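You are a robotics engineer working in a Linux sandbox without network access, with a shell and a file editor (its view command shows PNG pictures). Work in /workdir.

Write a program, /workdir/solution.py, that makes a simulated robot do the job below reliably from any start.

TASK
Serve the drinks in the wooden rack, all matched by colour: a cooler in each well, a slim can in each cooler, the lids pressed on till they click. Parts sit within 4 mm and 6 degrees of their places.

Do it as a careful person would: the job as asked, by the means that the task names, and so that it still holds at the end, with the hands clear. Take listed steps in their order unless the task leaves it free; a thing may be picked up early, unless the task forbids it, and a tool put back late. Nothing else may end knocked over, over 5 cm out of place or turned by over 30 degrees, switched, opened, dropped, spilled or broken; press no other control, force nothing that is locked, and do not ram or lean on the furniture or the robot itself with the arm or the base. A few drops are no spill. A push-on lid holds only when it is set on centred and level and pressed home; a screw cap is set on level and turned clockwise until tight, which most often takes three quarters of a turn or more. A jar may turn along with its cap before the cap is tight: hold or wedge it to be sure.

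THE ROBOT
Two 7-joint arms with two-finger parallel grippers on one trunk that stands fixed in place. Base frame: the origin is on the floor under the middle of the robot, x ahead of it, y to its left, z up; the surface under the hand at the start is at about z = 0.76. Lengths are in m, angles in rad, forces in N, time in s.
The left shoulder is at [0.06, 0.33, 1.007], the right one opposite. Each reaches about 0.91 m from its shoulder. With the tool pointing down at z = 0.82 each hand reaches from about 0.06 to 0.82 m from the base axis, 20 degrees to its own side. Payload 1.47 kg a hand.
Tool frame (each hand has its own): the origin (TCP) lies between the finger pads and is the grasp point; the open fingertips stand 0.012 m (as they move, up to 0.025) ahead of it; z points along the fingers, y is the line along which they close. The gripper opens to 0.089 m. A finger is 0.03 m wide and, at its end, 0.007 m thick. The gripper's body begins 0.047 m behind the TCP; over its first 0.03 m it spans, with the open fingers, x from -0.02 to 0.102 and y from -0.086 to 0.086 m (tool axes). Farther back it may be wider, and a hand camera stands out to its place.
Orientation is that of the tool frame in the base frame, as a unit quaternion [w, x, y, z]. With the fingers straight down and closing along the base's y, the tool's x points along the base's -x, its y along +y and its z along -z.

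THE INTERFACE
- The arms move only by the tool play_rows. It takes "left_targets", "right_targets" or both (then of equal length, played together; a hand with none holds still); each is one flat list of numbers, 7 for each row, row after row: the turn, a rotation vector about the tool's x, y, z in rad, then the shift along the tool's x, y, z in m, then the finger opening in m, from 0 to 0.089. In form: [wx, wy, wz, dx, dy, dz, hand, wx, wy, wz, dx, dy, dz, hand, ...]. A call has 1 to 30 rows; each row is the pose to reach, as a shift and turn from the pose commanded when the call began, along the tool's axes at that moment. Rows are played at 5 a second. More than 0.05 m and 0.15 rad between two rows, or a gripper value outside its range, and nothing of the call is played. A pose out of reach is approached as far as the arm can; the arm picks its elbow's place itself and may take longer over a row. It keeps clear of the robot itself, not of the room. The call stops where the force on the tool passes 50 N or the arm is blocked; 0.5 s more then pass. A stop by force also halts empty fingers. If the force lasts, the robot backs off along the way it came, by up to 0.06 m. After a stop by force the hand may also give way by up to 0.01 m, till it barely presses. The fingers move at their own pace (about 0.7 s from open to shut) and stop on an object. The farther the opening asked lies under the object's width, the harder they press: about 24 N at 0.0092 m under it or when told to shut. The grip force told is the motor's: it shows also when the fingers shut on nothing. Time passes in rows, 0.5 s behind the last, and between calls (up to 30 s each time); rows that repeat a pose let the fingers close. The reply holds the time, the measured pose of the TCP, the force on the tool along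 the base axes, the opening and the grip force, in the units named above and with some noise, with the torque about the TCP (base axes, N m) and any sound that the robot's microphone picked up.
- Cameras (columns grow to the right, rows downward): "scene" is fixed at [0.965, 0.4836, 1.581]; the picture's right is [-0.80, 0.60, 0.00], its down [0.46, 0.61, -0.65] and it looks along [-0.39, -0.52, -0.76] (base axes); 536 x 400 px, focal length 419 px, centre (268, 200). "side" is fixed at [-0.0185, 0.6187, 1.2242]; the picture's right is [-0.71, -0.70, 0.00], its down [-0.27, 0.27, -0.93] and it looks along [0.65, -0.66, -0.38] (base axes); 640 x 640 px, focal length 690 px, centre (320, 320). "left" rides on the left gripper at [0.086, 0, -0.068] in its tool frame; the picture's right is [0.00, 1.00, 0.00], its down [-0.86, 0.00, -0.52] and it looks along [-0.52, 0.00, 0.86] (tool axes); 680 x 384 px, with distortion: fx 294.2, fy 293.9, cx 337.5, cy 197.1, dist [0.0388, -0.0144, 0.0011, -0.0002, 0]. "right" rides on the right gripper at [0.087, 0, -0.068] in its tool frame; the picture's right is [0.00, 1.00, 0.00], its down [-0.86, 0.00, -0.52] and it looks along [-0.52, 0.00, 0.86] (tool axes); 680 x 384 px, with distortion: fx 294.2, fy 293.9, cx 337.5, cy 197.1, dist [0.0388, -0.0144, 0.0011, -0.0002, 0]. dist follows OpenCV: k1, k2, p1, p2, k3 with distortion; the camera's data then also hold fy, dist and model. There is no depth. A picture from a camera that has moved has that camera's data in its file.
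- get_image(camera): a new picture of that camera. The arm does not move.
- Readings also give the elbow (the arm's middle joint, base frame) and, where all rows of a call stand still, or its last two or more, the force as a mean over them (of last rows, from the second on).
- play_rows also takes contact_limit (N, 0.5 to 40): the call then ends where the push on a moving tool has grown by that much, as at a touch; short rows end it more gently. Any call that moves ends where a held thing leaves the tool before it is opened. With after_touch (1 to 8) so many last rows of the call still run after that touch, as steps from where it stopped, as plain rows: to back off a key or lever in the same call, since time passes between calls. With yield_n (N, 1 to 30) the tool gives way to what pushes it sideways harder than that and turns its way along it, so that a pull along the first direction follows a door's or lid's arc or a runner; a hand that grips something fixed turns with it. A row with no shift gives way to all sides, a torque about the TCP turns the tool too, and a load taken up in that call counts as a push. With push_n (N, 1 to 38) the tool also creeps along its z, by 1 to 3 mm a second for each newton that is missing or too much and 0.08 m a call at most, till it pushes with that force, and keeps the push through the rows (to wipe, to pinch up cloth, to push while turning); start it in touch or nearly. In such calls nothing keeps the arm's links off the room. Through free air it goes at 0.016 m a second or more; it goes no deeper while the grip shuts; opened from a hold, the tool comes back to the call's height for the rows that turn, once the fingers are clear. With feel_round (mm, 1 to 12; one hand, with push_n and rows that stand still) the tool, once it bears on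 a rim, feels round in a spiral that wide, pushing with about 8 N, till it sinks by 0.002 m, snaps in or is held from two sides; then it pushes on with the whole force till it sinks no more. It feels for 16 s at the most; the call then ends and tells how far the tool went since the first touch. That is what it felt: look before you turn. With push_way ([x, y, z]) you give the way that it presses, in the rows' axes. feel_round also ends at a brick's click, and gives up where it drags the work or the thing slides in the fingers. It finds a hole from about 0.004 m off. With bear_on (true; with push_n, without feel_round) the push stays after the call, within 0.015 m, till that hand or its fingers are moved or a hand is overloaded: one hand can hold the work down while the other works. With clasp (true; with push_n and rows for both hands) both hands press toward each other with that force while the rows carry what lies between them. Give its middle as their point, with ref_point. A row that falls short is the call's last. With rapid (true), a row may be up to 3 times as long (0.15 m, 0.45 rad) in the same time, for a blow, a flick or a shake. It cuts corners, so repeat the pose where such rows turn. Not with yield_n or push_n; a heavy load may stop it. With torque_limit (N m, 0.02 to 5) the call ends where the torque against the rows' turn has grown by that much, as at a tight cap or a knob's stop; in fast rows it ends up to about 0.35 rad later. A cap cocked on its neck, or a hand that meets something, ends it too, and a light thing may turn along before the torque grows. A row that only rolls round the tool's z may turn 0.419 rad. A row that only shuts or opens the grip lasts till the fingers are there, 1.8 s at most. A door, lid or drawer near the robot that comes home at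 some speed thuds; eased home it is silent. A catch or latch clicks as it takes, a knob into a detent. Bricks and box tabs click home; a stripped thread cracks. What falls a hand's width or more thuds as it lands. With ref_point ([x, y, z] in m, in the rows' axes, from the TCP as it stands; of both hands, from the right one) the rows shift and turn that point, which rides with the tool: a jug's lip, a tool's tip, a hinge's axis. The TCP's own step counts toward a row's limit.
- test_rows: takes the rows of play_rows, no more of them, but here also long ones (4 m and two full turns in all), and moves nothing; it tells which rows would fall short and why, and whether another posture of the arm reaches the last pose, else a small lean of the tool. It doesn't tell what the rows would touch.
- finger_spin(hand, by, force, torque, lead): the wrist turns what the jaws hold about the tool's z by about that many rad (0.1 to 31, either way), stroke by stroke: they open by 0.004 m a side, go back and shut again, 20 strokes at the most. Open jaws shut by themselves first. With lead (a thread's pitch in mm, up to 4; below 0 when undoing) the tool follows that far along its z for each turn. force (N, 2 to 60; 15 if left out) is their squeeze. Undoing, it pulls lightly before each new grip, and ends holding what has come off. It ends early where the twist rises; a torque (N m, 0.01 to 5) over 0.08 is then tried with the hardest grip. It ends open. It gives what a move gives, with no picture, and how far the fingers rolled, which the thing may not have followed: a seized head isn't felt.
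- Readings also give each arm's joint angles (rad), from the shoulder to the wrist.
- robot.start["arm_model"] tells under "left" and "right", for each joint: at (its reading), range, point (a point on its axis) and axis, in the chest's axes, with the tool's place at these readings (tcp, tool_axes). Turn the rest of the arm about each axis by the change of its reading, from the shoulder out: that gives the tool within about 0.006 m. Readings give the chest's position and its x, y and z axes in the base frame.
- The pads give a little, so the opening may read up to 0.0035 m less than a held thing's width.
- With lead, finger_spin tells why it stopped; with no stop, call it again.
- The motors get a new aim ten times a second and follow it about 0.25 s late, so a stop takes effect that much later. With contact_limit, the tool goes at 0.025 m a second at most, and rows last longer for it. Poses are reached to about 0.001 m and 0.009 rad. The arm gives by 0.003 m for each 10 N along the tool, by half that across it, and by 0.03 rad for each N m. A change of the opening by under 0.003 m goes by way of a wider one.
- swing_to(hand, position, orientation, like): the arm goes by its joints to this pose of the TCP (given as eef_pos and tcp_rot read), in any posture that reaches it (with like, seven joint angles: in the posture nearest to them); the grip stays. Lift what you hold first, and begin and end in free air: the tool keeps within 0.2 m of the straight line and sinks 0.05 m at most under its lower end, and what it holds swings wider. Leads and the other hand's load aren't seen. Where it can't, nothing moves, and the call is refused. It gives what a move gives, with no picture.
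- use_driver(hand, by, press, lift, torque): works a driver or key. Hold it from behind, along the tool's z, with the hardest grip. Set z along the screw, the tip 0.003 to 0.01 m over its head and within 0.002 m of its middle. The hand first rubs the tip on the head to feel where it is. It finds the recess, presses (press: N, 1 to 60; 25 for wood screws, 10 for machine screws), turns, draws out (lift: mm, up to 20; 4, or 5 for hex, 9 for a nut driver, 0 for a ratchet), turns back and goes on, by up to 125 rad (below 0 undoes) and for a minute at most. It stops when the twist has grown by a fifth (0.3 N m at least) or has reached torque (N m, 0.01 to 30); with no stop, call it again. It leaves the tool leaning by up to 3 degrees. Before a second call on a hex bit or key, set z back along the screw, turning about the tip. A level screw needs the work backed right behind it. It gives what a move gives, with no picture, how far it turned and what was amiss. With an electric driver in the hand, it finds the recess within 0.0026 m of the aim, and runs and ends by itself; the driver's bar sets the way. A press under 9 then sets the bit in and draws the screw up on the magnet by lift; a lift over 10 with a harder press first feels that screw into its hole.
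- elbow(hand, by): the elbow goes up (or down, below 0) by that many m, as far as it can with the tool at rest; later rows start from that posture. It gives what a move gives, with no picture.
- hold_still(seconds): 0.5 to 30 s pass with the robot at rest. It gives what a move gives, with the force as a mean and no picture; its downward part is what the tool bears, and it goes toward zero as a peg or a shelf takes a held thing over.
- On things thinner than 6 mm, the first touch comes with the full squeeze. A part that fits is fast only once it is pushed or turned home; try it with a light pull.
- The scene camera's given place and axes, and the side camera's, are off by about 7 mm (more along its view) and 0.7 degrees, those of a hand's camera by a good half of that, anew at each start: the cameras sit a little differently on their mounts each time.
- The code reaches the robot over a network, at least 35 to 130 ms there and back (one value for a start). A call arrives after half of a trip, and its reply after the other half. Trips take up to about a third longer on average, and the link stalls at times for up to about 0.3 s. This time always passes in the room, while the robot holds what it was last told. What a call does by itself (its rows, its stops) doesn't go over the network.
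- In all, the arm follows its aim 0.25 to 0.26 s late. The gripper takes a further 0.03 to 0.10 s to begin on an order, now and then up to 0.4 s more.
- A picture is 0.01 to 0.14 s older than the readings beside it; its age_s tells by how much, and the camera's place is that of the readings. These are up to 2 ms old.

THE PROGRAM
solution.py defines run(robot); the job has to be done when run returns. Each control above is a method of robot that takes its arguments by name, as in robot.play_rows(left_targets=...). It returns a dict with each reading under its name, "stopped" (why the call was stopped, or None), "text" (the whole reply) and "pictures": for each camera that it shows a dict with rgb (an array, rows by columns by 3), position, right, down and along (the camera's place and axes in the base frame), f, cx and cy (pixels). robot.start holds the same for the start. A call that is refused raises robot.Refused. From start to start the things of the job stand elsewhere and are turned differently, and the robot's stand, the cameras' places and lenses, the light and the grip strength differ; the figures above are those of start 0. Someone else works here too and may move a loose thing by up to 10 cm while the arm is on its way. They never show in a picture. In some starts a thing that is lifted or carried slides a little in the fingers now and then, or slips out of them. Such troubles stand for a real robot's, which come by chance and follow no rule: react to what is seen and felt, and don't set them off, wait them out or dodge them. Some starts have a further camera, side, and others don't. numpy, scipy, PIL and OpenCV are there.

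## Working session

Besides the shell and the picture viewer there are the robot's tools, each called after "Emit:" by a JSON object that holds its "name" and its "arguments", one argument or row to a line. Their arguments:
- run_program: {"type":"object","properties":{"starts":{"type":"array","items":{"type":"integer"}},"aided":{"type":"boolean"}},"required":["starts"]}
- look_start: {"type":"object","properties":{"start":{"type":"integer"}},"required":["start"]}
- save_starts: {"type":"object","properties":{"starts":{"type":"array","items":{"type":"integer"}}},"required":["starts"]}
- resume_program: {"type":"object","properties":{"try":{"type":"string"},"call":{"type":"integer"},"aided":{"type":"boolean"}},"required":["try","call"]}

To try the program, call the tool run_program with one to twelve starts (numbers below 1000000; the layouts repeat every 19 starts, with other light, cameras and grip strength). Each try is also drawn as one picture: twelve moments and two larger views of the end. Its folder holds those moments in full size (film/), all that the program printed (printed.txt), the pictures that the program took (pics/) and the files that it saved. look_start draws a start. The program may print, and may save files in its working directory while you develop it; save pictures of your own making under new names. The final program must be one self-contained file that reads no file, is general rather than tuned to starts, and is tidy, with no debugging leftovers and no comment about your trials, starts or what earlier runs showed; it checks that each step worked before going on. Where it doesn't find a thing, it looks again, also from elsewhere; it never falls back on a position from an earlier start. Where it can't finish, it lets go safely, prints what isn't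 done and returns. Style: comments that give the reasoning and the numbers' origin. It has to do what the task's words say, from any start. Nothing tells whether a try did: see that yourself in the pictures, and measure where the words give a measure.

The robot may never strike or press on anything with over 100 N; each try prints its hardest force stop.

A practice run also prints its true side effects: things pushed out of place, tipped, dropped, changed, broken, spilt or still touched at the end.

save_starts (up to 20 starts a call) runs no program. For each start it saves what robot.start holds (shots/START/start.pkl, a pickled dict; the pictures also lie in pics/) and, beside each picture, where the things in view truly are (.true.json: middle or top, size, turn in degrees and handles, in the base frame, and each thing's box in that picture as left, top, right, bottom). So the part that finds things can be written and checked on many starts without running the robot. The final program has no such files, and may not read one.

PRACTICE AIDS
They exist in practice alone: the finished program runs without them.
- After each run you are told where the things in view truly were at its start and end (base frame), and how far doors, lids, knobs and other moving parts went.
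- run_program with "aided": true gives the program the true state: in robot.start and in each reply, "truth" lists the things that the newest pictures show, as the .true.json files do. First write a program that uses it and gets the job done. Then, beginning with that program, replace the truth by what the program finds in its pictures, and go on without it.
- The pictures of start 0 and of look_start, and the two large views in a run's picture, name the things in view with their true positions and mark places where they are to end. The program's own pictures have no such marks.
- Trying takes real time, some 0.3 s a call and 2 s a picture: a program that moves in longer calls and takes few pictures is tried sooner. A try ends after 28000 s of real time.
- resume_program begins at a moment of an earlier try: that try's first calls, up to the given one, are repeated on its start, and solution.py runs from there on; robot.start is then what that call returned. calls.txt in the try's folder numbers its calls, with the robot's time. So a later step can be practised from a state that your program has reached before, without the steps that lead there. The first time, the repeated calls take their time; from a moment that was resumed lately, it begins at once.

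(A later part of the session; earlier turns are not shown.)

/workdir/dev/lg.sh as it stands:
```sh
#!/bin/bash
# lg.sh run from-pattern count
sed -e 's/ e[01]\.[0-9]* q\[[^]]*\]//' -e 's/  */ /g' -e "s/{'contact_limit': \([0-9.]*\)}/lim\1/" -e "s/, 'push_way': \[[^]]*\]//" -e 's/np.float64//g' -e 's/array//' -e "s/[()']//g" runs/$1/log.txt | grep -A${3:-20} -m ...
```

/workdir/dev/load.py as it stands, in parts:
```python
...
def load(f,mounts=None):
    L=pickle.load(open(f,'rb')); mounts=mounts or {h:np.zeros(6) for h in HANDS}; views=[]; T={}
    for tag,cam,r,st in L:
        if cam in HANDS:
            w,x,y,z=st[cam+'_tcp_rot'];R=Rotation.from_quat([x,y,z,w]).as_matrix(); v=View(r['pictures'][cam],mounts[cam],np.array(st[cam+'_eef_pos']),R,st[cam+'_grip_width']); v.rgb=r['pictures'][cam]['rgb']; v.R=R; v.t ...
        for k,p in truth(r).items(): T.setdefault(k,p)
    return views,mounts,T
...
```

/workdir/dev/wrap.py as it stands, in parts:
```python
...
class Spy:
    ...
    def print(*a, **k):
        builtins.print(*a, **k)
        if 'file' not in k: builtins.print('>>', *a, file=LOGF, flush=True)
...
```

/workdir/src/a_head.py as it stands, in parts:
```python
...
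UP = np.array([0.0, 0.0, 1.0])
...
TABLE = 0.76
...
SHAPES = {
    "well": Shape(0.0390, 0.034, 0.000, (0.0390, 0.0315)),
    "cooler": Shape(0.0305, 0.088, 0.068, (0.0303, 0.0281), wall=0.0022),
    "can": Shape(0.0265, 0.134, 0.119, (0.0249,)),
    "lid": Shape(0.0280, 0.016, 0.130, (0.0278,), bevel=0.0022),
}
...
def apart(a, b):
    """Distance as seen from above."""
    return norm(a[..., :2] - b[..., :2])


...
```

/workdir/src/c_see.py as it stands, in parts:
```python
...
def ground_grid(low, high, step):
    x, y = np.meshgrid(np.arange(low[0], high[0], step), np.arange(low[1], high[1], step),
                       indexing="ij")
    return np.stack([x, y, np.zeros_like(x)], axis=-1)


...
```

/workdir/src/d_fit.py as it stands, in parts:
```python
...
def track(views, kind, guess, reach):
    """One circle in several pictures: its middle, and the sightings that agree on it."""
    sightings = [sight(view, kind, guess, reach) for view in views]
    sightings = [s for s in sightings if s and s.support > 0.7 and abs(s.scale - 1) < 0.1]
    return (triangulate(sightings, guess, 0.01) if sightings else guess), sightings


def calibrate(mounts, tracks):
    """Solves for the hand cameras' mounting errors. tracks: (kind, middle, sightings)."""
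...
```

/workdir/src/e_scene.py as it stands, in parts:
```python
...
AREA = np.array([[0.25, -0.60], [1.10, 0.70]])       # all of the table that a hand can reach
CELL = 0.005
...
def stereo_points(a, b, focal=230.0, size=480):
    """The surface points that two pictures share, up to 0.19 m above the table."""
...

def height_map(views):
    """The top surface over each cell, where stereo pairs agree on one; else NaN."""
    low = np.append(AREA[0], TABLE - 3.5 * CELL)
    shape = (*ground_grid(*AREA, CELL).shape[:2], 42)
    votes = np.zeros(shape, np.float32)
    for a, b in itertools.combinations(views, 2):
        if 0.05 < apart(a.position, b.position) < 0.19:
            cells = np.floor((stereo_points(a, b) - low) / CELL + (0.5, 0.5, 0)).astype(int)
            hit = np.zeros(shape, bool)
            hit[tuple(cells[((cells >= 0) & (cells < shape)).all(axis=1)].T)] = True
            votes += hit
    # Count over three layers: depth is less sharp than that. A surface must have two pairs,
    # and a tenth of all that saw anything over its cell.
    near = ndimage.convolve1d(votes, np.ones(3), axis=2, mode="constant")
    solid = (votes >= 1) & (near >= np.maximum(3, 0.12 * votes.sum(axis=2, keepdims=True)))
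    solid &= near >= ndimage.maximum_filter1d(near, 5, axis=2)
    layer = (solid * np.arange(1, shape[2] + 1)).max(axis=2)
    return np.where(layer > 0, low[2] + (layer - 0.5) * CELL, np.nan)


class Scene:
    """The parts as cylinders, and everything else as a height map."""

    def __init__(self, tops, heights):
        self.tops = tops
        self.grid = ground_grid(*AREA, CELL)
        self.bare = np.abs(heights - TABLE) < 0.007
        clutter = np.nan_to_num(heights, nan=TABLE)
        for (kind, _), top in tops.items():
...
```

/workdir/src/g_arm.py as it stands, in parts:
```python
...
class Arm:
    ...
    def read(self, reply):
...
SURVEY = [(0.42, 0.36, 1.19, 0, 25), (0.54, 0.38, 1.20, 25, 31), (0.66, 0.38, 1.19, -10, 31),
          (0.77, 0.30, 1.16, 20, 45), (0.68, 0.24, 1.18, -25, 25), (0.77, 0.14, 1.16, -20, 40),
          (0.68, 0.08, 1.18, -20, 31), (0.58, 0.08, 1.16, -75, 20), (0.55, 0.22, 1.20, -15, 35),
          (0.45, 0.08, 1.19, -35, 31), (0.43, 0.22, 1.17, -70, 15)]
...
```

Emit:
{"name": "run_program", "arguments": {
  "starts": [41,42,43,44,45,46],
  "aided": true
}}

```text
start 41: the program ran to its end; ended at 745 s after 322 calls; force stops 0; side effects: none; picture: runs/010_start41/film.png
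truly, at the start (base frame, m): drinks rack middle [0.739, -0.232, 0.777], turned -91.0 degrees; red can cooler middle [0.54, 0.116, 0.809], turned -91.0 degrees; slim red can middle [0.627, -0.066, 0.832], turned -111.0 degrees; yellow can cooler middle [0.721, 0.021, 0.809], turned -91.0 degrees; slim yellow can middle [0.537, 0.026, 0.832], turned -97.0 degrees; green can cooler middle [0.632, 0.114, 0.809], turned -91.0 degrees; slim green can middle [0.535, -0.064, 0.832], turned -83.0 degrees; blue can cooler middle [0.887, 0.012, 0.804], turned 170.0 degrees; slim blue can middle [0.629, 0.024, 0.832], turned -69.0 degrees; red can lid middle [0.724, 0.111, 0.773], turned -91.0 degrees; yellow can lid middle [0.726, 0.201, 0.773], turned -91.0 degrees; green can lid middle [0.542, 0.206, 0.773], turned -91.0 degrees; blue can lid middle [0.634, 0.204, 0.773], turned -91.0 degrees; salt shaker middle [0.59, -0.31, 0.804], turned -90.0 degrees; tumbler middle [0.61, -0.45, 0.806], turned -90.0 degrees
truly, at the end (base frame, m): drinks rack middle [0.739, -0.232, 0.777], turned -91.0 degrees; red can cooler middle [0.692, -0.183, 0.818], turned -85.0 degrees; slim red can middle [0.692, -0.183, 0.846], turned -131.0 degrees; yellow can cooler middle [0.69, -0.278, 0.818], turned -121.0 degrees; slim yellow can middle [0.69, -0.278, 0.846], turned -130.0 degrees; green can cooler middle [0.789, -0.186, 0.818], turned -51.0 degrees; slim green can middle [0.789, -0.187, 0.846], turned -97.0 degrees; blue can cooler middle [0.787, -0.281, 0.818], turned 127.0 degrees; slim blue can middle [0.787, -0.281, 0.846], turned -113.0 degrees; red can lid middle [0.692, -0.183, 0.916], turned -89.0 degrees; yellow can lid middle [0.69, -0.278, 0.917], turned -160.0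 degrees; green can lid middle [0.789, -0.187, 0.916], turned -98.0 degrees; blue can lid middle [0.787, -0.281, 0.916], turned -109.0 degrees; salt shaker middle [0.59, -0.31, 0.804], turned -90.0 degrees; tumbler middle [0.61, -0.45, 0.806], turned -90.0 degrees
truly, parts that move: orange can ring pull turns from 0 (shut) to 100 (open) degrees: -0 at the start, -0 to -0 on the way, -0 at the end; tracking knob turns from -90 (shut) to 90 (open) degrees: -0 at the start, -0 to -0 on the way, -0 at the end; cassette slot flap turns from 0 (shut) to 90 (open) degrees: -0 at the start, -0 to -0 on the way, -0 at the end; sound switch slides from 0 (shut) to 7 (open) mm: 0 at the start, 0 to 0 on the way, 0 at the end; repeat switch slides from 0 (shut) to 7 (open) mm: 0 at the start, 0 to 0 on the way, 0 at the end; recorder record button slides from 0 (shut) to 2 (open) mm: -0 at the start, -0 to -0 on the way, -0 at the end
moved (truth)

start 42: the program ran to its end; ended at 645 s after 289 calls; force stops 0; side effects: none; picture: runs/010_start42/film.png
truly, at the start (base frame, m): drinks rack middle [0.734, -0.023, 0.777], turned -91.0 degrees; red can cooler middle [0.557, 0.317, 0.809], turned -89.0 degrees; slim red can middle [0.651, 0.138, 0.832], turned -109.0 degrees; yellow can cooler middle [0.742, 0.229, 0.809], turned -89.0 degrees; slim yellow can middle [0.558, 0.227, 0.832], turned -95.0 degrees; green can cooler middle [0.649, 0.318, 0.809], turned -89.0 degrees; slim green can middle [0.546, 0.124, 0.832], turned -8.0 degrees; blue can cooler middle [0.743, 0.139, 0.809], turned -89.0 degrees; slim blue can middle [0.65, 0.228, 0.832], turned -67.0 degrees; red can lid middle [0.741, 0.319, 0.773], turned -89.0 degrees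; yellow can lid middle [0.74, 0.409, 0.773], turned -89.0 degrees; green can lid middle [0.556, 0.407, 0.773], turned -89.0 degrees; blue can lid middle [0.648, 0.408, 0.773], turned -89.0 degrees; salt shaker middle [0.59, -0.11, 0.804], turned -90.0 degrees; tumbler middle [0.61, -0.25, 0.806], turned -90.0 degrees; serving tray middle [0.65, 0.273, 0.764], turned -89.0 degrees
truly, at the end (base frame, m): drinks rack middle [0.734, -0.023, 0.777], turned -91.0 degrees; red can cooler middle [0.688, 0.025, 0.818], turned -91.0 degrees; slim red can middle [0.688, 0.024, 0.846], turned -147.0 degrees; yellow can cooler middle [0.686, -0.071, 0.818], turned -121.0 degrees; slim yellow can middle [0.686, -0.071, 0.846], turned -124.0 degrees; green can cooler middle [0.783, 0.023, 0.818], turned -82.0 degrees; slim green can middle [0.784, 0.023, 0.846], turned -30.0 degrees; blue can cooler middle [0.782, -0.072, 0.818], turned -28.0 degrees; slim blue can middle [0.783, -0.073, 0.846], turned -77.0 degrees; red can lid middle [0.688, 0.024, 0.916], turned -107.0 degrees; yellow can lid middle [0.686, -0.071, 0.916], turned 179.0 degrees; green can lid middle [0.784, 0.023, 0.916], turned -83.0 degrees; blue can lid middle [0.783, -0.073, 0.916], turned -137.0 degrees; tumbler middle [0.61, -0.25, 0.806], turned -90.0 degrees
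truly, parts that move: orange can ring pull turns from 0 (shut) to 100 (open) degrees: -0 at the start, -0 to -0 on the way, -0 at the end; sound switch slides from 0 (shut) to 7 (open) mm: 0 at the start, 0 to 0 on the way, 0 at the end; repeat switch slides from 0 (shut) to 7 (open) mm: 0 at the start, 0 to 0 on the way, 0 at the end
moved (truth)

start 43: the program ran to its end; ended at 719 s after 318 calls; force stops 0; side effects: none; picture: runs/010_start43/film.png
truly, at the start (base frame, m): drinks rack middle [0.755, -0.188, 0.777], turned -91.0 degrees; red can cooler middle [0.546, 0.167, 0.809], turned -90.0 degrees; slim red can middle [0.677, -0.02, 0.832], turned -103.0 degrees; yellow can cooler middle [0.73, 0.076, 0.809], turned -90.0 degrees; slim yellow can middle [0.54, 0.093, 0.832], turned -85.0 degrees; green can cooler middle [0.638, 0.166, 0.809], turned -90.0 degrees; slim green can middle [0.546, -0.013, 0.832], turned -82.0 degrees; blue can cooler middle [0.846, 0.012, 0.804], turned 141.0 degrees; slim blue can middle [0.638, 0.076, 0.832], turned -68.0 degrees; red can lid middle [0.73, 0.166, 0.773], turned -90.0 degrees; yellow can lid middle [0.73, 0.256, 0.773], turned -90.0 degrees; green can lid middle [0.546, 0.257, 0.773], turned -90.0 degrees; blue can lid middle [0.638, 0.256, 0.773], turned -90.0 degrees; salt shaker middle [0.59, -0.26, 0.804], turned -90.0 degrees; tumbler middle [0.61, -0.4, 0.806], turned -90.0 degrees; serving tray middle [0.638, 0.121, 0.764], turned -90.0 degrees
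truly, at the end (base frame, m): drinks rack middle [0.755, -0.188, 0.777], turned -91.0 degrees; red can cooler middle [0.707, -0.141, 0.818], turned -112.0 degrees; slim red can middle [0.707, -0.14, 0.846], turned -98.0 degrees; yellow can cooler middle [0.706, -0.236, 0.818], turned -39.0 degrees; slim yellow can middle [0.707, -0.237, 0.846], turned -117.0 degrees; green can cooler middle [0.803, -0.14, 0.818], turned -124.0 degrees; slim green can middle [0.804, -0.14, 0.846], turned -139.0 degrees; blue can cooler middle [0.803, -0.237, 0.818], turned 148.0 degrees; slim blue can middle [0.803, -0.237, 0.846], turned -89.0 degrees; red can lid middle [0.707, -0.14, 0.916], turned -83.0 degrees; yellow can lid middle [0.707, -0.237, 0.916], turned -102.0 degrees; green can lid middle [0.804, -0.14, 0.916], turned -81.0 degrees; blue can lid middle [0.803, -0.237, 0.916], turned -112.0 degrees; salt shaker middle [0.59, -0.26, 0.804], turned -90.0 degrees; tumbler middle [0.61, -0.4, 0.806], turned -90.0 degrees
truly, parts that move: orange can ring pull turns from 0 (shut) to 100 (open) degrees: -0 at the start, -0 to -0 on the way, -0 at the end; recorder eject button slides from 0 (shut) to 2 (open) mm: -0 at the start, -0 to -0 on the way, -0 at the end; cassette slot flap turns from 0 (shut) to 90 (open) degrees: -0 at the start, -0 to -0 on the way, -0 at the end; tracking knob turns from -90 (shut) to 90 (open) degrees: -0 at the start, -0 to -0 on the way, -0 at the end; repeat switch slides from 0 (shut) to 7 (open) mm: 0 at the start, 0 to 0 on the way, 0 at the end; key lock switch slides from 0 (shut) to 7 (open) mm: 0 at the start, 0 to 0 on the way, 0 at the end
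the hand touched something on its way to the yellow lid

start 44: the program ran to its end; ended at 785 s after 353 calls; force stops 0; side effects: none; picture: runs/010_start44/film.png
truly, at the start (base frame, m): drinks rack middle [0.742, -0.235, 0.777], turned -91.0 degrees; red can cooler middle [0.563, 0.105, 0.809], turned -90.0 degrees; slim red can middle [0.655, -0.075, 0.832], turned -110.0 degrees; yellow can cooler middle [0.863, 0.0, 0.804], turned 64.0 degrees; slim yellow can middle [0.563, 0.015, 0.832], turned -96.0 degrees; green can cooler middle [0.644, 0.105, 0.809], turned -168.0 degrees; slim green can middle [0.563, -0.075, 0.832], turned -82.0 degrees; blue can cooler middle [0.747, -0.075, 0.809], turned -90.0 degrees; slim blue can middle [0.655, 0.015, 0.832], turned -68.0 degrees; red can lid middle [0.733, 0.122, 0.773], turned -93.0 degrees; yellow can lid middle [0.747, 0.195, 0.773], turned -90.0 degrees; green can lid middle [0.563, 0.195, 0.773], turned -90.0 degrees; blue can lid middle [0.644, 0.195, 0.773], turned 20.0 degrees; salt shaker middle [0.59, -0.31, 0.804], turned -90.0 degrees; serving tray middle [0.655, 0.06, 0.764], turned -90.0 degrees; tumbler middle [0.61, -0.45, 0.806], turned -90.0 degrees
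truly, at the end (base frame, m): drinks rack middle [0.742, -0.235, 0.777], turned -91.0 degrees; red can cooler middle [0.695, -0.187, 0.818], turned -163.0 degrees; slim red can middle [0.695, -0.188, 0.846], turned -128.0 degrees; yellow can cooler middle [0.694, -0.282, 0.818], turned 68.0 degrees; slim yellow can middle [0.695, -0.282, 0.846], turned -126.0 degrees; green can cooler middle [0.791, -0.187, 0.818], turned -134.0 degrees; slim green can middle [0.791, -0.187, 0.846], turned -105.0 degrees; blue can cooler middle [0.791, -0.284, 0.818], turned -91.0 degrees; slim blue can middle [0.791, -0.284, 0.846], turned -109.0 degrees; red can lid middle [0.695, -0.188, 0.916], turned -144.0 degrees; yellow can lid middle [0.695, -0.282, 0.916], turned 127.0 degrees; green can lid middle [0.791, -0.187, 0.916], turned -103.0 degrees; blue can lid middle [0.791, -0.284, 0.916], turned 12.0 degrees; salt shaker middle [0.59, -0.31, 0.804], turned -90.0 degrees; tumbler middle [0.61, -0.45, 0.806], turned -90.0 degrees
truly, parts that move: selector third input button slides from 0 (shut) to 3 (open) mm: -0 at the start, -0 to -0 on the way, -0 at the end; tracking knob turns from -90 (shut) to 90 (open) degrees: -0 at the start, -0 to -0 on the way, -0 at the end; selector sixth input button slides from 0 (shut) to 3 (open) mm: -0 at the start, -0 to -0 on the way, -0 at the end; orange can ring pull turns from 0 (shut) to 100 (open) degrees: -0 at the start, -0 to -0 on the way, -0 at the end; cassette slot flap turns from 0 (shut) to 90 (open) degrees: -0 at the start, -0 to -0 on the way, -0 at the end; sound switch slides from 0 (shut) to 7 (open) mm: 0 at the start, 0 to 0 on the way, 0 at the end; repeat switch slides from 0 (shut) to 7 (open) mm: 0 at the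 start, 0 to 0 on the way, 0 at the end; recorder record button slides from 0 (shut) to 2 (open) mm: -0 at the start, -0 to -0 on the way, -0 at the end
the hand touched something on its way to the blue cooler
the hand touched something on its way to the yellow lid

start 45: the program ran to its end; ended at 738 s after 297 calls; force stops 0; side effects: none; picture: runs/010_start45/film.png
truly, at the start (base frame, m): drinks rack middle [0.728, -0.188, 0.777], turned -89.0 degrees; red can cooler middle [0.563, 0.155, 0.809], turned -90.0 degrees; slim red can middle [0.655, -0.025, 0.832], turned -110.0 degrees; yellow can cooler middle [0.747, 0.065, 0.809], turned -90.0 degrees; slim yellow can middle [0.582, 0.061, 0.832], turned -91.0 degrees; green can cooler middle [0.655, 0.155, 0.809], turned -90.0 degrees; slim green can middle [0.545, -0.039, 0.832], turned 135.0 degrees; blue can cooler middle [0.874, -0.017, 0.804], turned -136.0 degrees; slim blue can middle [0.655, 0.065, 0.832], turned -68.0 degrees; red can lid middle [0.747, 0.155, 0.773], turned -90.0 degrees; yellow can lid middle [0.747, 0.245, 0.773], turned -90.0 degrees; green can lid middle [0.563, 0.245, 0.773], turned -90.0 degrees; blue can lid middle [0.655, 0.245, 0.773], turned -90.0 degrees; salt shaker middle [0.59, -0.26, 0.804], turned -90.0 degrees
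truly, at the end (base frame, m): drinks rack middle [0.728, -0.188, 0.777], turned -89.0 degrees; red can cooler middle [0.68, -0.14, 0.818], turned -88.0 degrees; slim red can middle [0.68, -0.14, 0.846], turned -162.0 degrees; yellow can cooler middle [0.681, -0.236, 0.818], turned -100.0 degrees; slim yellow can middle [0.682, -0.236, 0.846], turned -119.0 degrees; green can cooler middle [0.775, -0.139, 0.818], turned -116.0 degrees; slim green can middle [0.775, -0.14, 0.846], turned 130.0 degrees; blue can cooler middle [0.778, -0.235, 0.818], turned -127.0 degrees; slim blue can middle [0.778, -0.235, 0.846], turned -102.0 degrees; red can lid middle [0.68, -0.14, 0.916], turned -92.0 degrees; yellow can lid middle [0.682, -0.236, 0.916], turned -170.0 degrees; green can lid middle [0.775, -0.14, 0.916], turned -114.0 degrees; blue can lid middle [0.779, -0.236, 0.917], turned -116.0 degrees; salt shaker middle [0.59, -0.26, 0.804], turned -90.0 degrees; tumbler middle [0.61, -0.4, 0.806], turned -90.0 degrees
truly, parts that move: orange can ring pull turns from 0 (shut) to 100 (open) degrees: -0 at the start, -0 to -0 on the way, -0 at the end; recorder eject button slides from 0 (shut) to 2 (open) mm: -0 at the start, -0 to -0 on the way, -0 at the end; cassette slot flap turns from 0 (shut) to 90 (open) degrees: -0 at the start, -0 to -0 on the way, -0 at the end; tracking knob turns from -90 (shut) to 90 (open) degrees: -0 at the start, -0 to -0 on the way, -0 at the end; sound switch slides from 0 (shut) to 7 (open) mm: 0 at the start, 0 to 0 on the way, 0 at the end; repeat switch slides from 0 (shut) to 7 (open) mm: 0 at the start, 0 to 0 on the way, 0 at the end; key lock switch slides from 0 (shut) to 7 (open) mm: 0 at the start, 0 to 0 on the way, 0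 at the end; recorder stop button slides from 0 (shut) to 2 (open) mm: -0 at the start, -0 to -0 on the way, -0 at the end
the right hand was stopped in row 9 (right hand): the held thing left the tool; the comman

start 46: the program ran to its end; ended at 513 s after 233 calls; force stops 0; side effects: none; picture: runs/010_start46/film.png
truly, at the start (base frame, m): drinks rack middle [0.745, -0.23, 0.777], turned -90.0 degrees; red can cooler middle [0.546, 0.109, 0.809], turned -88.0 degrees; slim red can middle [0.644, -0.068, 0.832], turned -108.0 degrees; yellow can cooler middle [0.733, 0.025, 0.809], turned -88.0 degrees; slim yellow can middle [0.549, 0.019, 0.832], turned -94.0 degrees; green can cooler middle [0.638, 0.112, 0.809], turned -88.0 degrees; slim green can middle [0.557, -0.157, 0.827], turned -153.0 degrees; blue can cooler middle [0.736, -0.065, 0.809], turned -88.0 degrees; slim blue can middle [0.641, 0.022, 0.832], turned -66.0 degrees; red can lid middle [0.732, 0.12, 0.773], turned -63.0 degrees; yellow can lid middle [0.727, 0.205, 0.773], turned -88.0 degrees; green can lid middle [0.543, 0.199, 0.773], turned -88.0 degrees; blue can lid middle [0.635, 0.202, 0.773], turned -88.0 degrees; salt shaker middle [0.59, -0.31, 0.804], turned -90.0 degrees; serving tray middle [0.639, 0.067, 0.764], turned -88.0 degrees; tumbler middle [0.61, -0.45, 0.806], turned -90.0 degrees
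truly, at the end (base frame, m): drinks rack middle [0.745, -0.23, 0.777], turned -90.0 degrees; red can cooler middle [0.697, -0.181, 0.818], turned -155.0 degrees; slim red can middle [0.697, -0.18, 0.846], turned -127.0 degrees; yellow can cooler middle [0.698, -0.278, 0.818], turned -124.0 degrees; slim yellow can middle [0.697, -0.277, 0.846], turned -125.0 degrees; green can cooler middle [0.793, -0.181, 0.818], turned -134.0 degrees; slim green can middle [0.793, -0.181, 0.846], turned -160.0 degrees; blue can cooler middle [0.793, -0.277, 0.818], turned -121.0 degrees; slim blue can middle [0.793, -0.277, 0.846], turned -108.0 degrees; red can lid middle [0.697, -0.18, 0.916], turned -113.0 degrees; yellow can lid middle [0.697, -0.277, 0.916], turned -99.0 degrees; green can lid middle [0.793, -0.181, 0.916], turned -101.0 degrees; blue can lid middle [0.793, -0.277, 0.916], turned -96.0 degrees; salt shaker middle [0.59, -0.31, 0.804], turned -90.0 degrees; tumbler middle [0.61, -0.45, 0.806], turned -90.0 degrees
truly, parts that move: cassette slot flap turns from 0 (shut) to 90 (open) degrees: -0 at the start, -0 to -0 on the way, -0 at the end; orange can ring pull turns from 0 (shut) to 100 (open) degrees: -0 at the start, -0 to -0 on the way, -0 at the end; tracking knob turns from -90 (shut) to 90 (open) degrees: -0 at the start, -0 to -0 on the way, -0 at the end; sound switch slides from 0 (shut) to 7 (open) mm: 0 at the start, 0 to 0 on the way, 0 at the end; repeat switch slides from 0 (shut) to 7 (open) mm: 0 at the start, 0 to 0 on the way, 0 at the end
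```

```bash
cd /workdir; cat > dev/an.py <<'E'
import re,sys,glob,numpy as np
np.set_printoptions(precision=1,suppress=True,linewidth=220)
def vec(s): return np.array([float(x) for x in s.split()])
for f in sorted(glob.glob(f'runs/{sys.argv[1]}*/log.txt')):
    L=open(f).read().split('\n'); print('==',f,L[-2]); cur=None; out=[]
    for l in L:
        m=re.match(r"hover \('(\w+)', '(\w+)'\) err \[([^]]*)\].* (left|right) tilt (\S+)",l)
        if m: cur=f'{m[2]} {m[1]}'; first=None; out.append(f'\n {m[2][0]}{m[1][:2]} {m[4][0]}{m[5]}'); continue
        if l.startswith('>>'): out.append(' !'+l[3:60])
        if l.startswith('TRUTH'): out.append(re.sub(r"'(name|size|box)': (\[[^]]*\]|'[^']*'),? ?",'',l))
        if cur is None: continue
        m=re.search(r"g(\S+)/(\d+) .*\["+cur+r" rel \[([^]]*)\] tilt (\d+)",l)
        if m and int(m[2])>10:
            r=np.r_[vec(m[3]),int(m[4])]
            if first is None: first=r
            elif np.abs(r-first).max()>2.2: out.append(f' slid@{l.split()[0]}{r-first}'); first=r
        if 'snap' in l: out.append(' SNAP')
        m=re.match(r"(inserted|felt) \[([^]]*)\]",l)
        if m: out.append(f' {m[1][0]}{vec(m[2])[2]:.1f}')
    print(''.join(out).replace('\n',' |'))
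E
python3 dev/an.py 010; cat runs/010*/log.txt | python3 -c "
import sys,re,numpy as np
np.set_printoptions(precision=2,suppress=True)
L=sys.stdin.read().split('\n');E={0:[],1:[]}
for a,b in zip(L,L[1:]):
    m=re.match(r'   e \[([^]]*)\] roll (\S+)',b)
    if m: E[int('contact_limit' in a)].append([float(x) for x in m[1].split()]+[float(m[2])])
for k in E: e=np.array(E[k]);print(k,len(e),np.median(e,0),np.percentile(abs(e),[68,95],axis=0))
"
```

```text
== runs/010_start41/log.txt real time 1154 cpu 70
 | gco r20 !moved (truth)TRUTH {'centre': [0.618, 0.086, 0.809], 'yaw': -93.0, 'tilt': 0, 'foot_top_z': [0.765, 0.853]} | yco r20 i-0.4 | rco l35 i0.1 | gco r47 i15.8 f-0.5 | bco l47 | bco r20 i0.2 | gca r20 slid@189[ 0.6 -0.7 -6.6 -1. ] i6.4 f5.8 f5.4 | bca r20 i0.0 | yca r10 i-0.4 | rca r10 i-0.1 | gli r16 SNAP i-0.0 | bli r23 SNAP i0.2 | rli r23 SNAP i0.5 | yli l23 | yli r8 slid@317[-0.6 -0.1 -0.7 -6. ] i1.7
== runs/010_start42/log.txt real time 914 cpu 74
 | gco l28 i-0.2 | rco l10 i-0.2 | yco l20 i-0.3 | bco l35 i-0.2 | gca l28 i-0.0 | yca l20 i-0.1 | rca l10 i-0.1 | bca r35 i-0.4 | gli l23 SNAP i-0.1 | rli l8 SNAP i-0.2 | yli l23 SNAP i0.1 | bli l37 !moved (truth)TRUTH {'centre': [0.586, 0.407, 0.773], 'yaw': -92.0, 'tilt': 0, 'foot_top_z': [0.765, 0.781]} | bli l37 SNAP i-0.2
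== runs/010_start43/log.txt real time 1102 cpu 73
 | gco r20 i0.8 | bco r42 i0.8 | rco r10 i0.5 | yco l42 i15.9 slid@105[0.3 0.2 1.1 3. ] f0.4 | bca r20 i0.6 | gca r28 i0.6 | rca r10 i0.6 | yca r10 i0.6 | gli r23 SNAP i1.1 | bli r30 SNAP i1.3 | rli l30 SNAP i0.6 | yli l-9 | yli r8 !the hand touched something on its way to the yellow lidTRUTH {'centre': [0.489, 0.0, 0.774], 'yaw': -71.0, 'tilt': 14, 'foot_top_z': [0.758, 0.79]} | yli r8 slid@297[ 0.2  0.8  0.  -7. ] i4.5 f-1.0 | yli r8 slid@313[-0.2  0.6  0.5 -6. ] SNAP i-2.5
== runs/010_start44/log.txt real time 1189 cpu 96
 | bco r10 !the hand touched something on its way to the blue coolerTRUTH {'centre': [0.72, -0.029, 0.809], 'yaw': -92.0, 'tilt': 0, 'foot_top_z': [0.765, 0.853]} | bco r10 i-0.4 | gco r28 i-0.3 | rco r10 i-0.5 | yco r42 i-0.4 | gca r20 i0.0 | bca r20 i-0.2 | yca r10 i0.1 | rca r10 i-0.7 | gli r16 SNAP i0.1 | bli r23 SNAP i0.2 | rli r30 SNAP i0.1 | yli l0 !the hand touched something on its way to the yellow lidTRUTH {'centre': [0.747, 0.195, 0.773], 'yaw': -90.0, 'tilt': 0, 'foot_top_z': [0.765, 0.781]} | yli l16 | yli r8 SNAP i0.1
== runs/010_start45/log.txt real time 1204 cpu 69
 | gco r20 i-0.5 | rco l20 i15.4 slid@75[-0.7 -1.1  1.1  4. ] f0.4 | bco r47 i-0.1 | yco r28 i15.5 f-0.7 | gca r20 slid@120[ 0.4  0.6 -5.5  0. ] i5.2 f5.0 f4.5 | bca r20 !the right hand was stopped in row 9 (right hand): the helTRUTH {'centre': [0.656, 0.07, 0.832], 'yaw': -76.0, 'tilt': 0, 'foot_top_z': [0.765, 0.899]} | bca r20 i-0.1 | yca r10 i-0.1 | rca r10 i1.2 | gli r16 slid@236[-0.5 -0.7 -6.6  0. ] SNAP i6.2 f5.7 f5.3 | bli r30 slid@258[-0.6  0.4  0.7  4. ] i-0.4 | rli l23 slid@273[ 0.3 -0.6 -2.8  0. ] SNAP i2.7 f2.2 | yli l37 SNAP i-0.4
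== runs/010_start46/log.txt real time 751 cpu 43
 | bco r10 i-0.2 | gco r20 i15.5 f-0.2 | rco r10 i-0.4 | yco r20 i14.8 slid@105[ 1.5  1.1 -0.2  3. ] f1.0 | gca r20 i0.5 | bca r20 i-0.3 | yca r10 i0.1 | rca r10 i-0.3 | gli r16 SNAP i-0.4 | bli r23 SNAP i-0.5 | rli r30 SNAP i-0.4 | yli r37 SNAP i-0.4
0 701 [ 0.   0.  -0.1  0.1 -0.2  0.2] [[0.7 0.7 0.7 3.  2.6 2.4]
 [1.6 1.6 2.1 5.8 5.2 5.1]]
1 299 [ 0.   0.   0.1  0.   0.3 -0.3] [[0.6  0.6  1.16 2.7  2.9  2.  ]
 [1.3  1.2  5.6  5.1  6.1  4.12]]
```

```bash
cd /workdir; sed -i 's/ runs\/$1\/log.txt | grep/ runs\/$1\/log.txt | grep -v "^ e " | grep/' dev/lg.sh; dev/lg.sh 010_start43 "hover lid, yellow" 16 200; echo; dev/lg.sh 010_start44 "hover lid, yellow" 3 200; echo; dev/lg.sh 010_start45 "hover lid, blue" 14 220 | grep -v pic
```

```text
hover lid, yellow err [-0.5 0.4 1.3] sup 1.00 scale 1.007 left tilt -9 cost 4.3
222 L 9 t515 [716.9 258.8 973.1] az-59 t-9.2 F [ 0.5 -0.9 -0.3] g69.4/0 
223 L 23 t522 [728.3 256.6 792.4] az-59 t-9.2 F [-0.2 0.1 -0.3] g69.4/0 lim5 [yellow lid rel [ 1.4 1.1 -11.4] tilt 0]
224 pic 67 left
225 L 1 t524 [728.3 256.5 792.6] az-59 t-9.2 F [ 0.4 -0.9 0.3] g55.4/27 [yellow lid rel [ 0.8 0.3 -11.6] tilt 0]
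226 L 22 t529 [488.8 1.3 821.8] az-38 t-9.5 F [ 0. 0.4 -0.5] g55.4/28 [yellow lid rel [ 1.1 0.5 -11.8] tilt 0]
227 pic 68 left
228 L 9 t531 [489.4 1.2 796.4] az-38 t-9.5 F [-0.6 -0.3 1.2] g55.4/28 lim3 TOUCH [yellow lid rel [ 1.2 -0.6 -11.4] tilt 0]
229 L 1 t532 [489.3 1.2 796.4] az-38 t-9.5 F [ 0. 0.3 -0.4] g70.4/0 [yellow lid rel [ 0.5 -1.1 -14.4] tilt 14]
230 L 5 t534 [489. 0.5 818.2] az-38 t-9.4 F [-0.4 -0.6 -0.3] g70.4/0 lim8 [yellow lid rel [ 0.3 -0.4 -36.2] tilt 14]
231 L 14 t537 [439.6 39.3 974.2] az-38 t17.2 F [-1. -0.7 0.8] g70.4/0 
232 pic 69 left
placed lid, yellow off [-2.6 -0.7 -2.2] by size 4.9 true [489. 0. 791.] sup 0.93
233 L 18 t542 [ 358.2 379.4 1139.1] az-0 t17.5 F [-0.2 0.1 -0.5] g70.4/0 
234 R 18 t546 [437.8 -37.6 975.2] az38 t17.1 F [ 1.4 0.6 -1.1] g70.6/0 
235 pic 70 right
hover lid, yellow err [ -1.4 0.3 -15. ] sup 1.00 scale 1.014 right tilt 8 cost 0.5

hover lid, yellow err [ 0.1 -0.2 0.1] sup 1.00 scale 1.007 left tilt 0 cost 2.1
272 L 7 t598 [735.3 196.3 974.1] az-41 t0.1 F [-0.2 -0.2 -0.3] g70.0/0 
273 L 24 t606 [747.1 193.8 794.5] az-41 t0.6 F [-0.3 0.4 1.7] g70.0/0 lim5 TOUCH [yellow lid rel [ -0.9 0.8 -13.5] tilt 0]
>> the hand touched something on its way to the yellow lid

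hover lid, blue err [-0.1 0.3 -0.6] sup 0.88 scale 0.999 right tilt 30 cost 5.3
250 R 5 t619 [652.6 239.7 970.2] az44 t29.7 F [ 0.1 0.6 -0.9] g69.8/0 
251 R 23 t626 [656.3 243.9 791.6] az44 t29.7 F [ 0.7 -0.1 0.1] g69.8/0 lim5 [blue lid rel [ -0.2 1.7 -10.6] tilt 0]
253 R 1 t628 [655.9 244.2 791.6] az43 t29.6 F [ 0.3 -0.8 0.5] g55.9/26 [blue lid rel [ -0.1 -0.2 -10.6] tilt 0]
254 R 18 t632 [675.8 97.8 969.4] az35 t29.7 F [-0.4 0.8 -0.3] g55.6/25 [blue lid rel [ -0.5 0.6 -10.4] tilt 0]
255 R 18 t636 [ 721.4 -249.9 969.8] az15 t29.3 F [0.6 0.4 0. ] g55.6/26 [blue lid rel [-1.4 0.3 -9.8] tilt 1]
seat can, blue moved [ 0.2 -0.2 0. ] err [-0. -0.4 0. ] sup 0.93 scale 0.991
257 R 5 t638 [ 778.5 -235. 970.6] az15 t29.4 F [ 0.3 -1.4 -0.9] g55.6/26 [blue lid rel [ -1.5 0.4 -10.6] tilt 1]
258 R 4 t639 [ 778.7 -235. 941.9] az15 t29.3 F [-0.7 0.1 -0.9] g55.6/26 lim4 [blue can rel [ 0.3 -0.1 -28.9] tilt 0] [blue lid rel [-0.7 0.2 -9.9] tilt 4]
259 R 8 t642 [ 780. -235.5 934.8] az15 t30.1 F [-0.2 -0.2 6.6] g55.6/26 lim10 [blue can rel [ -0.8 0.7 -21.8] tilt 0] [blue lid rel [-1.1 -0.2 -9.8] tilt 3]
inserted [ 1.1 -0.1 -0.4 -5.6 8.2]
260 R 1 t643 [ 779.7 -235.5 934.9] az15 t30.1 F [ 0.5 0. -0.7] g70.4/0 [blue can rel [ -1.5 0.9 -21.9] tilt 0] [blue lid rel [-0.8 -0.3 -9.9] tilt 0]
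261 R 5 t645 [ 778.8 -235.9 949.7] az15 t29.5 F [0.6 0.4 0.5] g70.4/0 lim8 [blue can rel [ -0.5 1.1 -36.7] tilt 0] [blue lid rel [ 0.2 -0.1 -24.7] tilt 0]
```

```bash
cd /workdir; python3 - <<'E'
p='/workdir/src/e_scene.py'
s=open(p).read()
a=s.index('def height_map'); b=s.index('class Scene')
s=s[:a]+'''def height_map(views):
    """The top surface over each cell, where stereo pairs agree on one; else NaN."""
    low = np.append(AREA[0], TABLE - 3.5 * CELL)
    shape = (*ground_grid(*AREA, CELL).shape[:2], 42)
    votes = np.zeros(shape, np.float32)
    for a, b in itertools.combinations(views, 2):
        if 0.05 < apart(a.position, b.position) < 0.19:
            cells = np.floor((stereo_points(a, b) - low) / CELL + (0.5, 0.5, 0)).astype(int)
            hit = np.zeros(shape, bool)
            hit[tuple(cells[((cells >= 0) & (cells < shape)).all(axis=1)].T)] = True
            votes += hit
    # Depth is no sharper than three layers. A surface needs two votes, and an eighth of all
    # that its cell got.
    levels = low[2] + (np.arange(shape[2]) + 0.5) * CELL
    near, moment = (ndimage.convolve1d(values, np.ones(3), axis=2, mode="constant")
                    for values in (votes, votes * levels))
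    solid = near >= np.maximum(2, votes.sum(axis=2, keepdims=True) / 8)
    solid &= near >= ndimage.maximum_filter1d(near, 5, axis=2)
    layer = (solid * np.arange(shape[2])).argmax(axis=2)[..., None]
    heights = np.take_along_axis(moment / np.maximum(near, 1), layer, axis=2)[..., 0]
    return np.where(solid.any(axis=2), heights, np.nan)


'''+s[b:]
open(p,'w').write(s)
E
cat > dev/t10.py <<'E'
from load import *
outs=[]
def col(H,lo,hi):
    im=cv2.applyColorMap(np.clip(np.nan_to_num(H-lo)/(hi-lo)*255,0,255).astype(np.uint8),cv2.COLORMAP_TURBO); im[~(H>0)]=0
    return cv2.resize(im[::-1,::-1],None,fx=1.7,fy=1.7,interpolation=0)
for f in sys.argv[1:]:
    views,mounts,T=load(f'runs/{f}/log.pkl'); views=views[:2*len(SURVEY)]
    calibrate(list(mounts.values()),[(k[0],*track(views,k[0],p-SHAPES[k[0]].bevel*UP,0.008)) for k,p in T.items()])
    H=height_map(views); sc=Scene(T,H); pickle.dump((T,H),open(f'runs/{f}/scene.pkl','wb'))
    outs.append(np.hstack([col(H,0.74,0.93),col(sc.clutter,0.74,0.93),col(H,0.752,0.776)]))
cv2.imwrite('dev/a.png',np.vstack(outs))
E
python3 dev/t10.py 010_start44 010_start43 010_start41
```

```text
(no output)
```

View /workdir/dev/a.png

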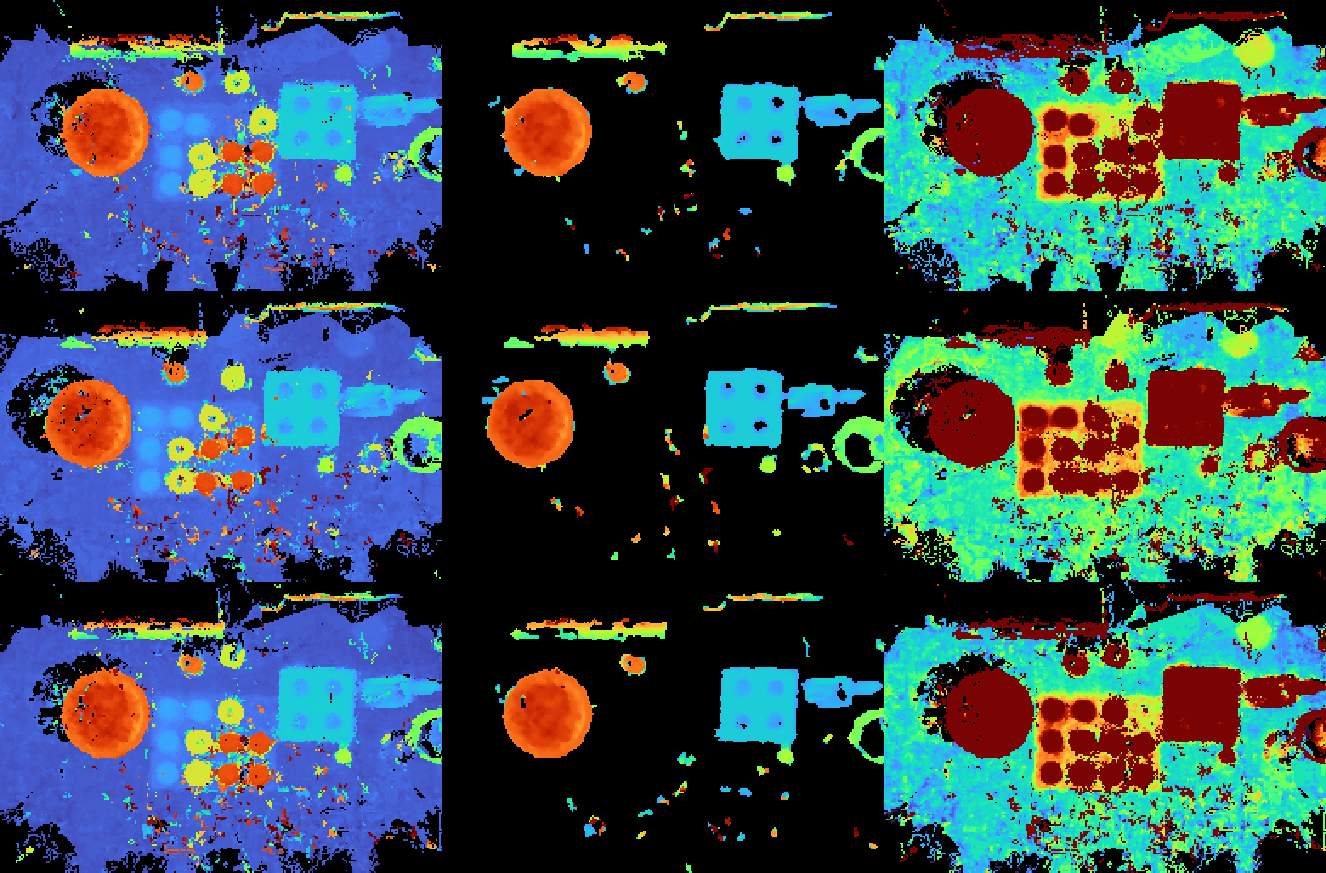

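```bash
cd /workdir; ls; ls src dev runs; wc -l src/*; cat dev/build.sh dev/wrap.py
```

```text
__pycache__
dev
pics
runs
shots
solution.py
src
start0
dev:
a.png
an.py
b.png
build.sh
geom.py
kin0.py
layouts.py
lg.sh
lib0.py
lib1.py
load.py
m0.png
m1.png
m_survey.py
mont.py
stats.py
summ.py
t1.py
t10.py
t2.py
t3.py
t4.py
t5.py
t6.py
t7.py
t8.py
t9.py
wrap.py

runs:
002_start3
003_start3
004_start16
004_start3
004_start32
004_start53
005_start1
006_start1
007_start1
008_start22
008_start23
008_start26
008_start29
008_start34
009_start22
009_start23
009_start26
009_start38
010_start41
010_start42
010_start43
010_start44
010_start45
010_start46

src:
a_head.py
b_grip.py
c_see.py
d_fit.py
e_scene.py
f_plan.py
g_arm.py
z_job.py
   88 src/a_head.py
  107 src/b_grip.py
  118 src/c_see.py
  131 src/d_fit.py
  186 src/e_scene.py
  166 src/f_plan.py
  122 src/g_arm.py
  182 src/z_job.py
 1100 total
#!/bin/bash
# build.sh [final | main-file]
cd /workdir
if [ "$1" = final ]; then cat src/[a-z]_*.py > solution.py
elif [ -n "$1" ]; then cat src/[a-y]_*.py $1 dev/wrap.py > solution.py
else cat src/[a-z]_*.py dev/wrap.py > solution.py; fi
python3 -m py_compile solution.py && wc -l solution.py


# ======== dev wrapper (not part of the final program)
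import pickle, time as _time
np.set_printoptions(precision=1, suppress=True, linewidth=250)
LOGF = None
def say(*a):
    print(*a, file=LOGF, flush=True)
def true_things(r):
    T = {}
    for t in r.get('truth', []) or []:
        n = t['name'].split()
        if n[0] == 'slim': T['can', n[1]] = t
        elif n[-1] in ('cooler', 'lid'): T[n[-1], n[0]] = t
    return T
class Spy:
    def __init__(s, robot):
        s.r = robot; s.start = robot.start; s.Refused = robot.Refused; s.log = []; s.last = robot.start; s.n = 0; s.T = true_things(robot.start); s.t0 = _time.time()
    def __getattr__(s, name):
        f = getattr(s.r, name)
        def call(**kw):
            s.n += 1
            try: r = f(**kw)
            except s.Refused as e:
                say(s.n, name, 'REFUSED', e); raise
            s.T.update(true_things(r))
            if name == 'get_image':
                s.log.append((s.n, kw['camera'], r, {k: v for k, v in s.last.items() if k not in ('pictures', 'truth', 'arm_model')}))
                say(s.n, 'pic', len(s.log) - 1, kw['camera'])
            elif name == 'test_rows': say(s.n, 'test', r['text'])
            else:
                s.last = r
                h = kw.get('hand') or ('left' if 'left_targets' in kw else 'right')
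                w, x, y, z = r[h + '_tcp_rot']; R = Rotation.from_quat([x, y, z, w]).as_matrix(); p = np.array(r[h + '_eef_pos'])
                extra = [l for l in r['text'].split('\n') if l and not l.startswith(('left_', 'right_', 'chest', 'time_s')) and 'allow a turn' not in l and l != r['stopped']]
                near = ''
                for k, t in true_things(r).items():
                    c = np.array(t['centre']); top = c + [0, 0, SHAPES[k[0]].height / 2]
                    if norm(top - p) < 0.045 or norm(c - p) < 0.045:
                        az = np.arctan2(R[0, 1], -R[1, 1]); near += f" [{k[1]} {k[0]} rel {turn([0, 0, -az]) @ (top - p) * 1000} tilt {t['tilt']}]"
                opts = {k: v for k, v in kw.items() if not k.endswith('targets') and k not in ('hand', 'orientation', 'like', 'position')}
                st = (r['stopped'] or '')
                st = 'TOUCH' if 'changed by as much' in st else st
                say(s.n, h[0].upper(), len(kw.get(h + '_targets', [])) // 7, 't%.0f' % r['time_s'], p * 1000, 'az%.0f t%.1f' % (np.degrees(np.arctan2(R[0, 1], -R[1, 1])), np.degrees(np.arctan2(R[2, 0], -R[2, 2]))),
                    'F', np.array(r[h + '_force']), 'g%.1f/%.0f' % (r[h + '_grip_width'] * 1000, r[h + '_finger_force']), 'e%.2f q%s' % (r[h + '_elbow'][2], np.array(r[h + '_joint angles'])[4:]), opts or '', st, [e for e in extra if 'changed by as much' not in e] or '', near)
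            return r
        return call
_run = run
def run(robot):
    global LOGF, SPY, print
    LOGF = open('log.txt', 'w'); SPY = Spy(robot)
    import builtins, traceback
    def print(*a, **k):
        builtins.print(*a, **k)
        if 'file' not in k: builtins.print('>>', *a, file=LOGF, flush=True)
    try: _run(SPY)
    except Exception: print(traceback.format_exc())
    finally:
        say('real time', round(_time.time() - SPY.t0), 'cpu', round(_time.process_time()))
        pickle.dump(SPY.log, open('log.pkl', 'wb'))
def TRUE(key):
    t = SPY.T.get(key)
    return np.r_[t['centre'][:2], t['foot_top_z'][1]] if t else np.full(3, np.nan)
```

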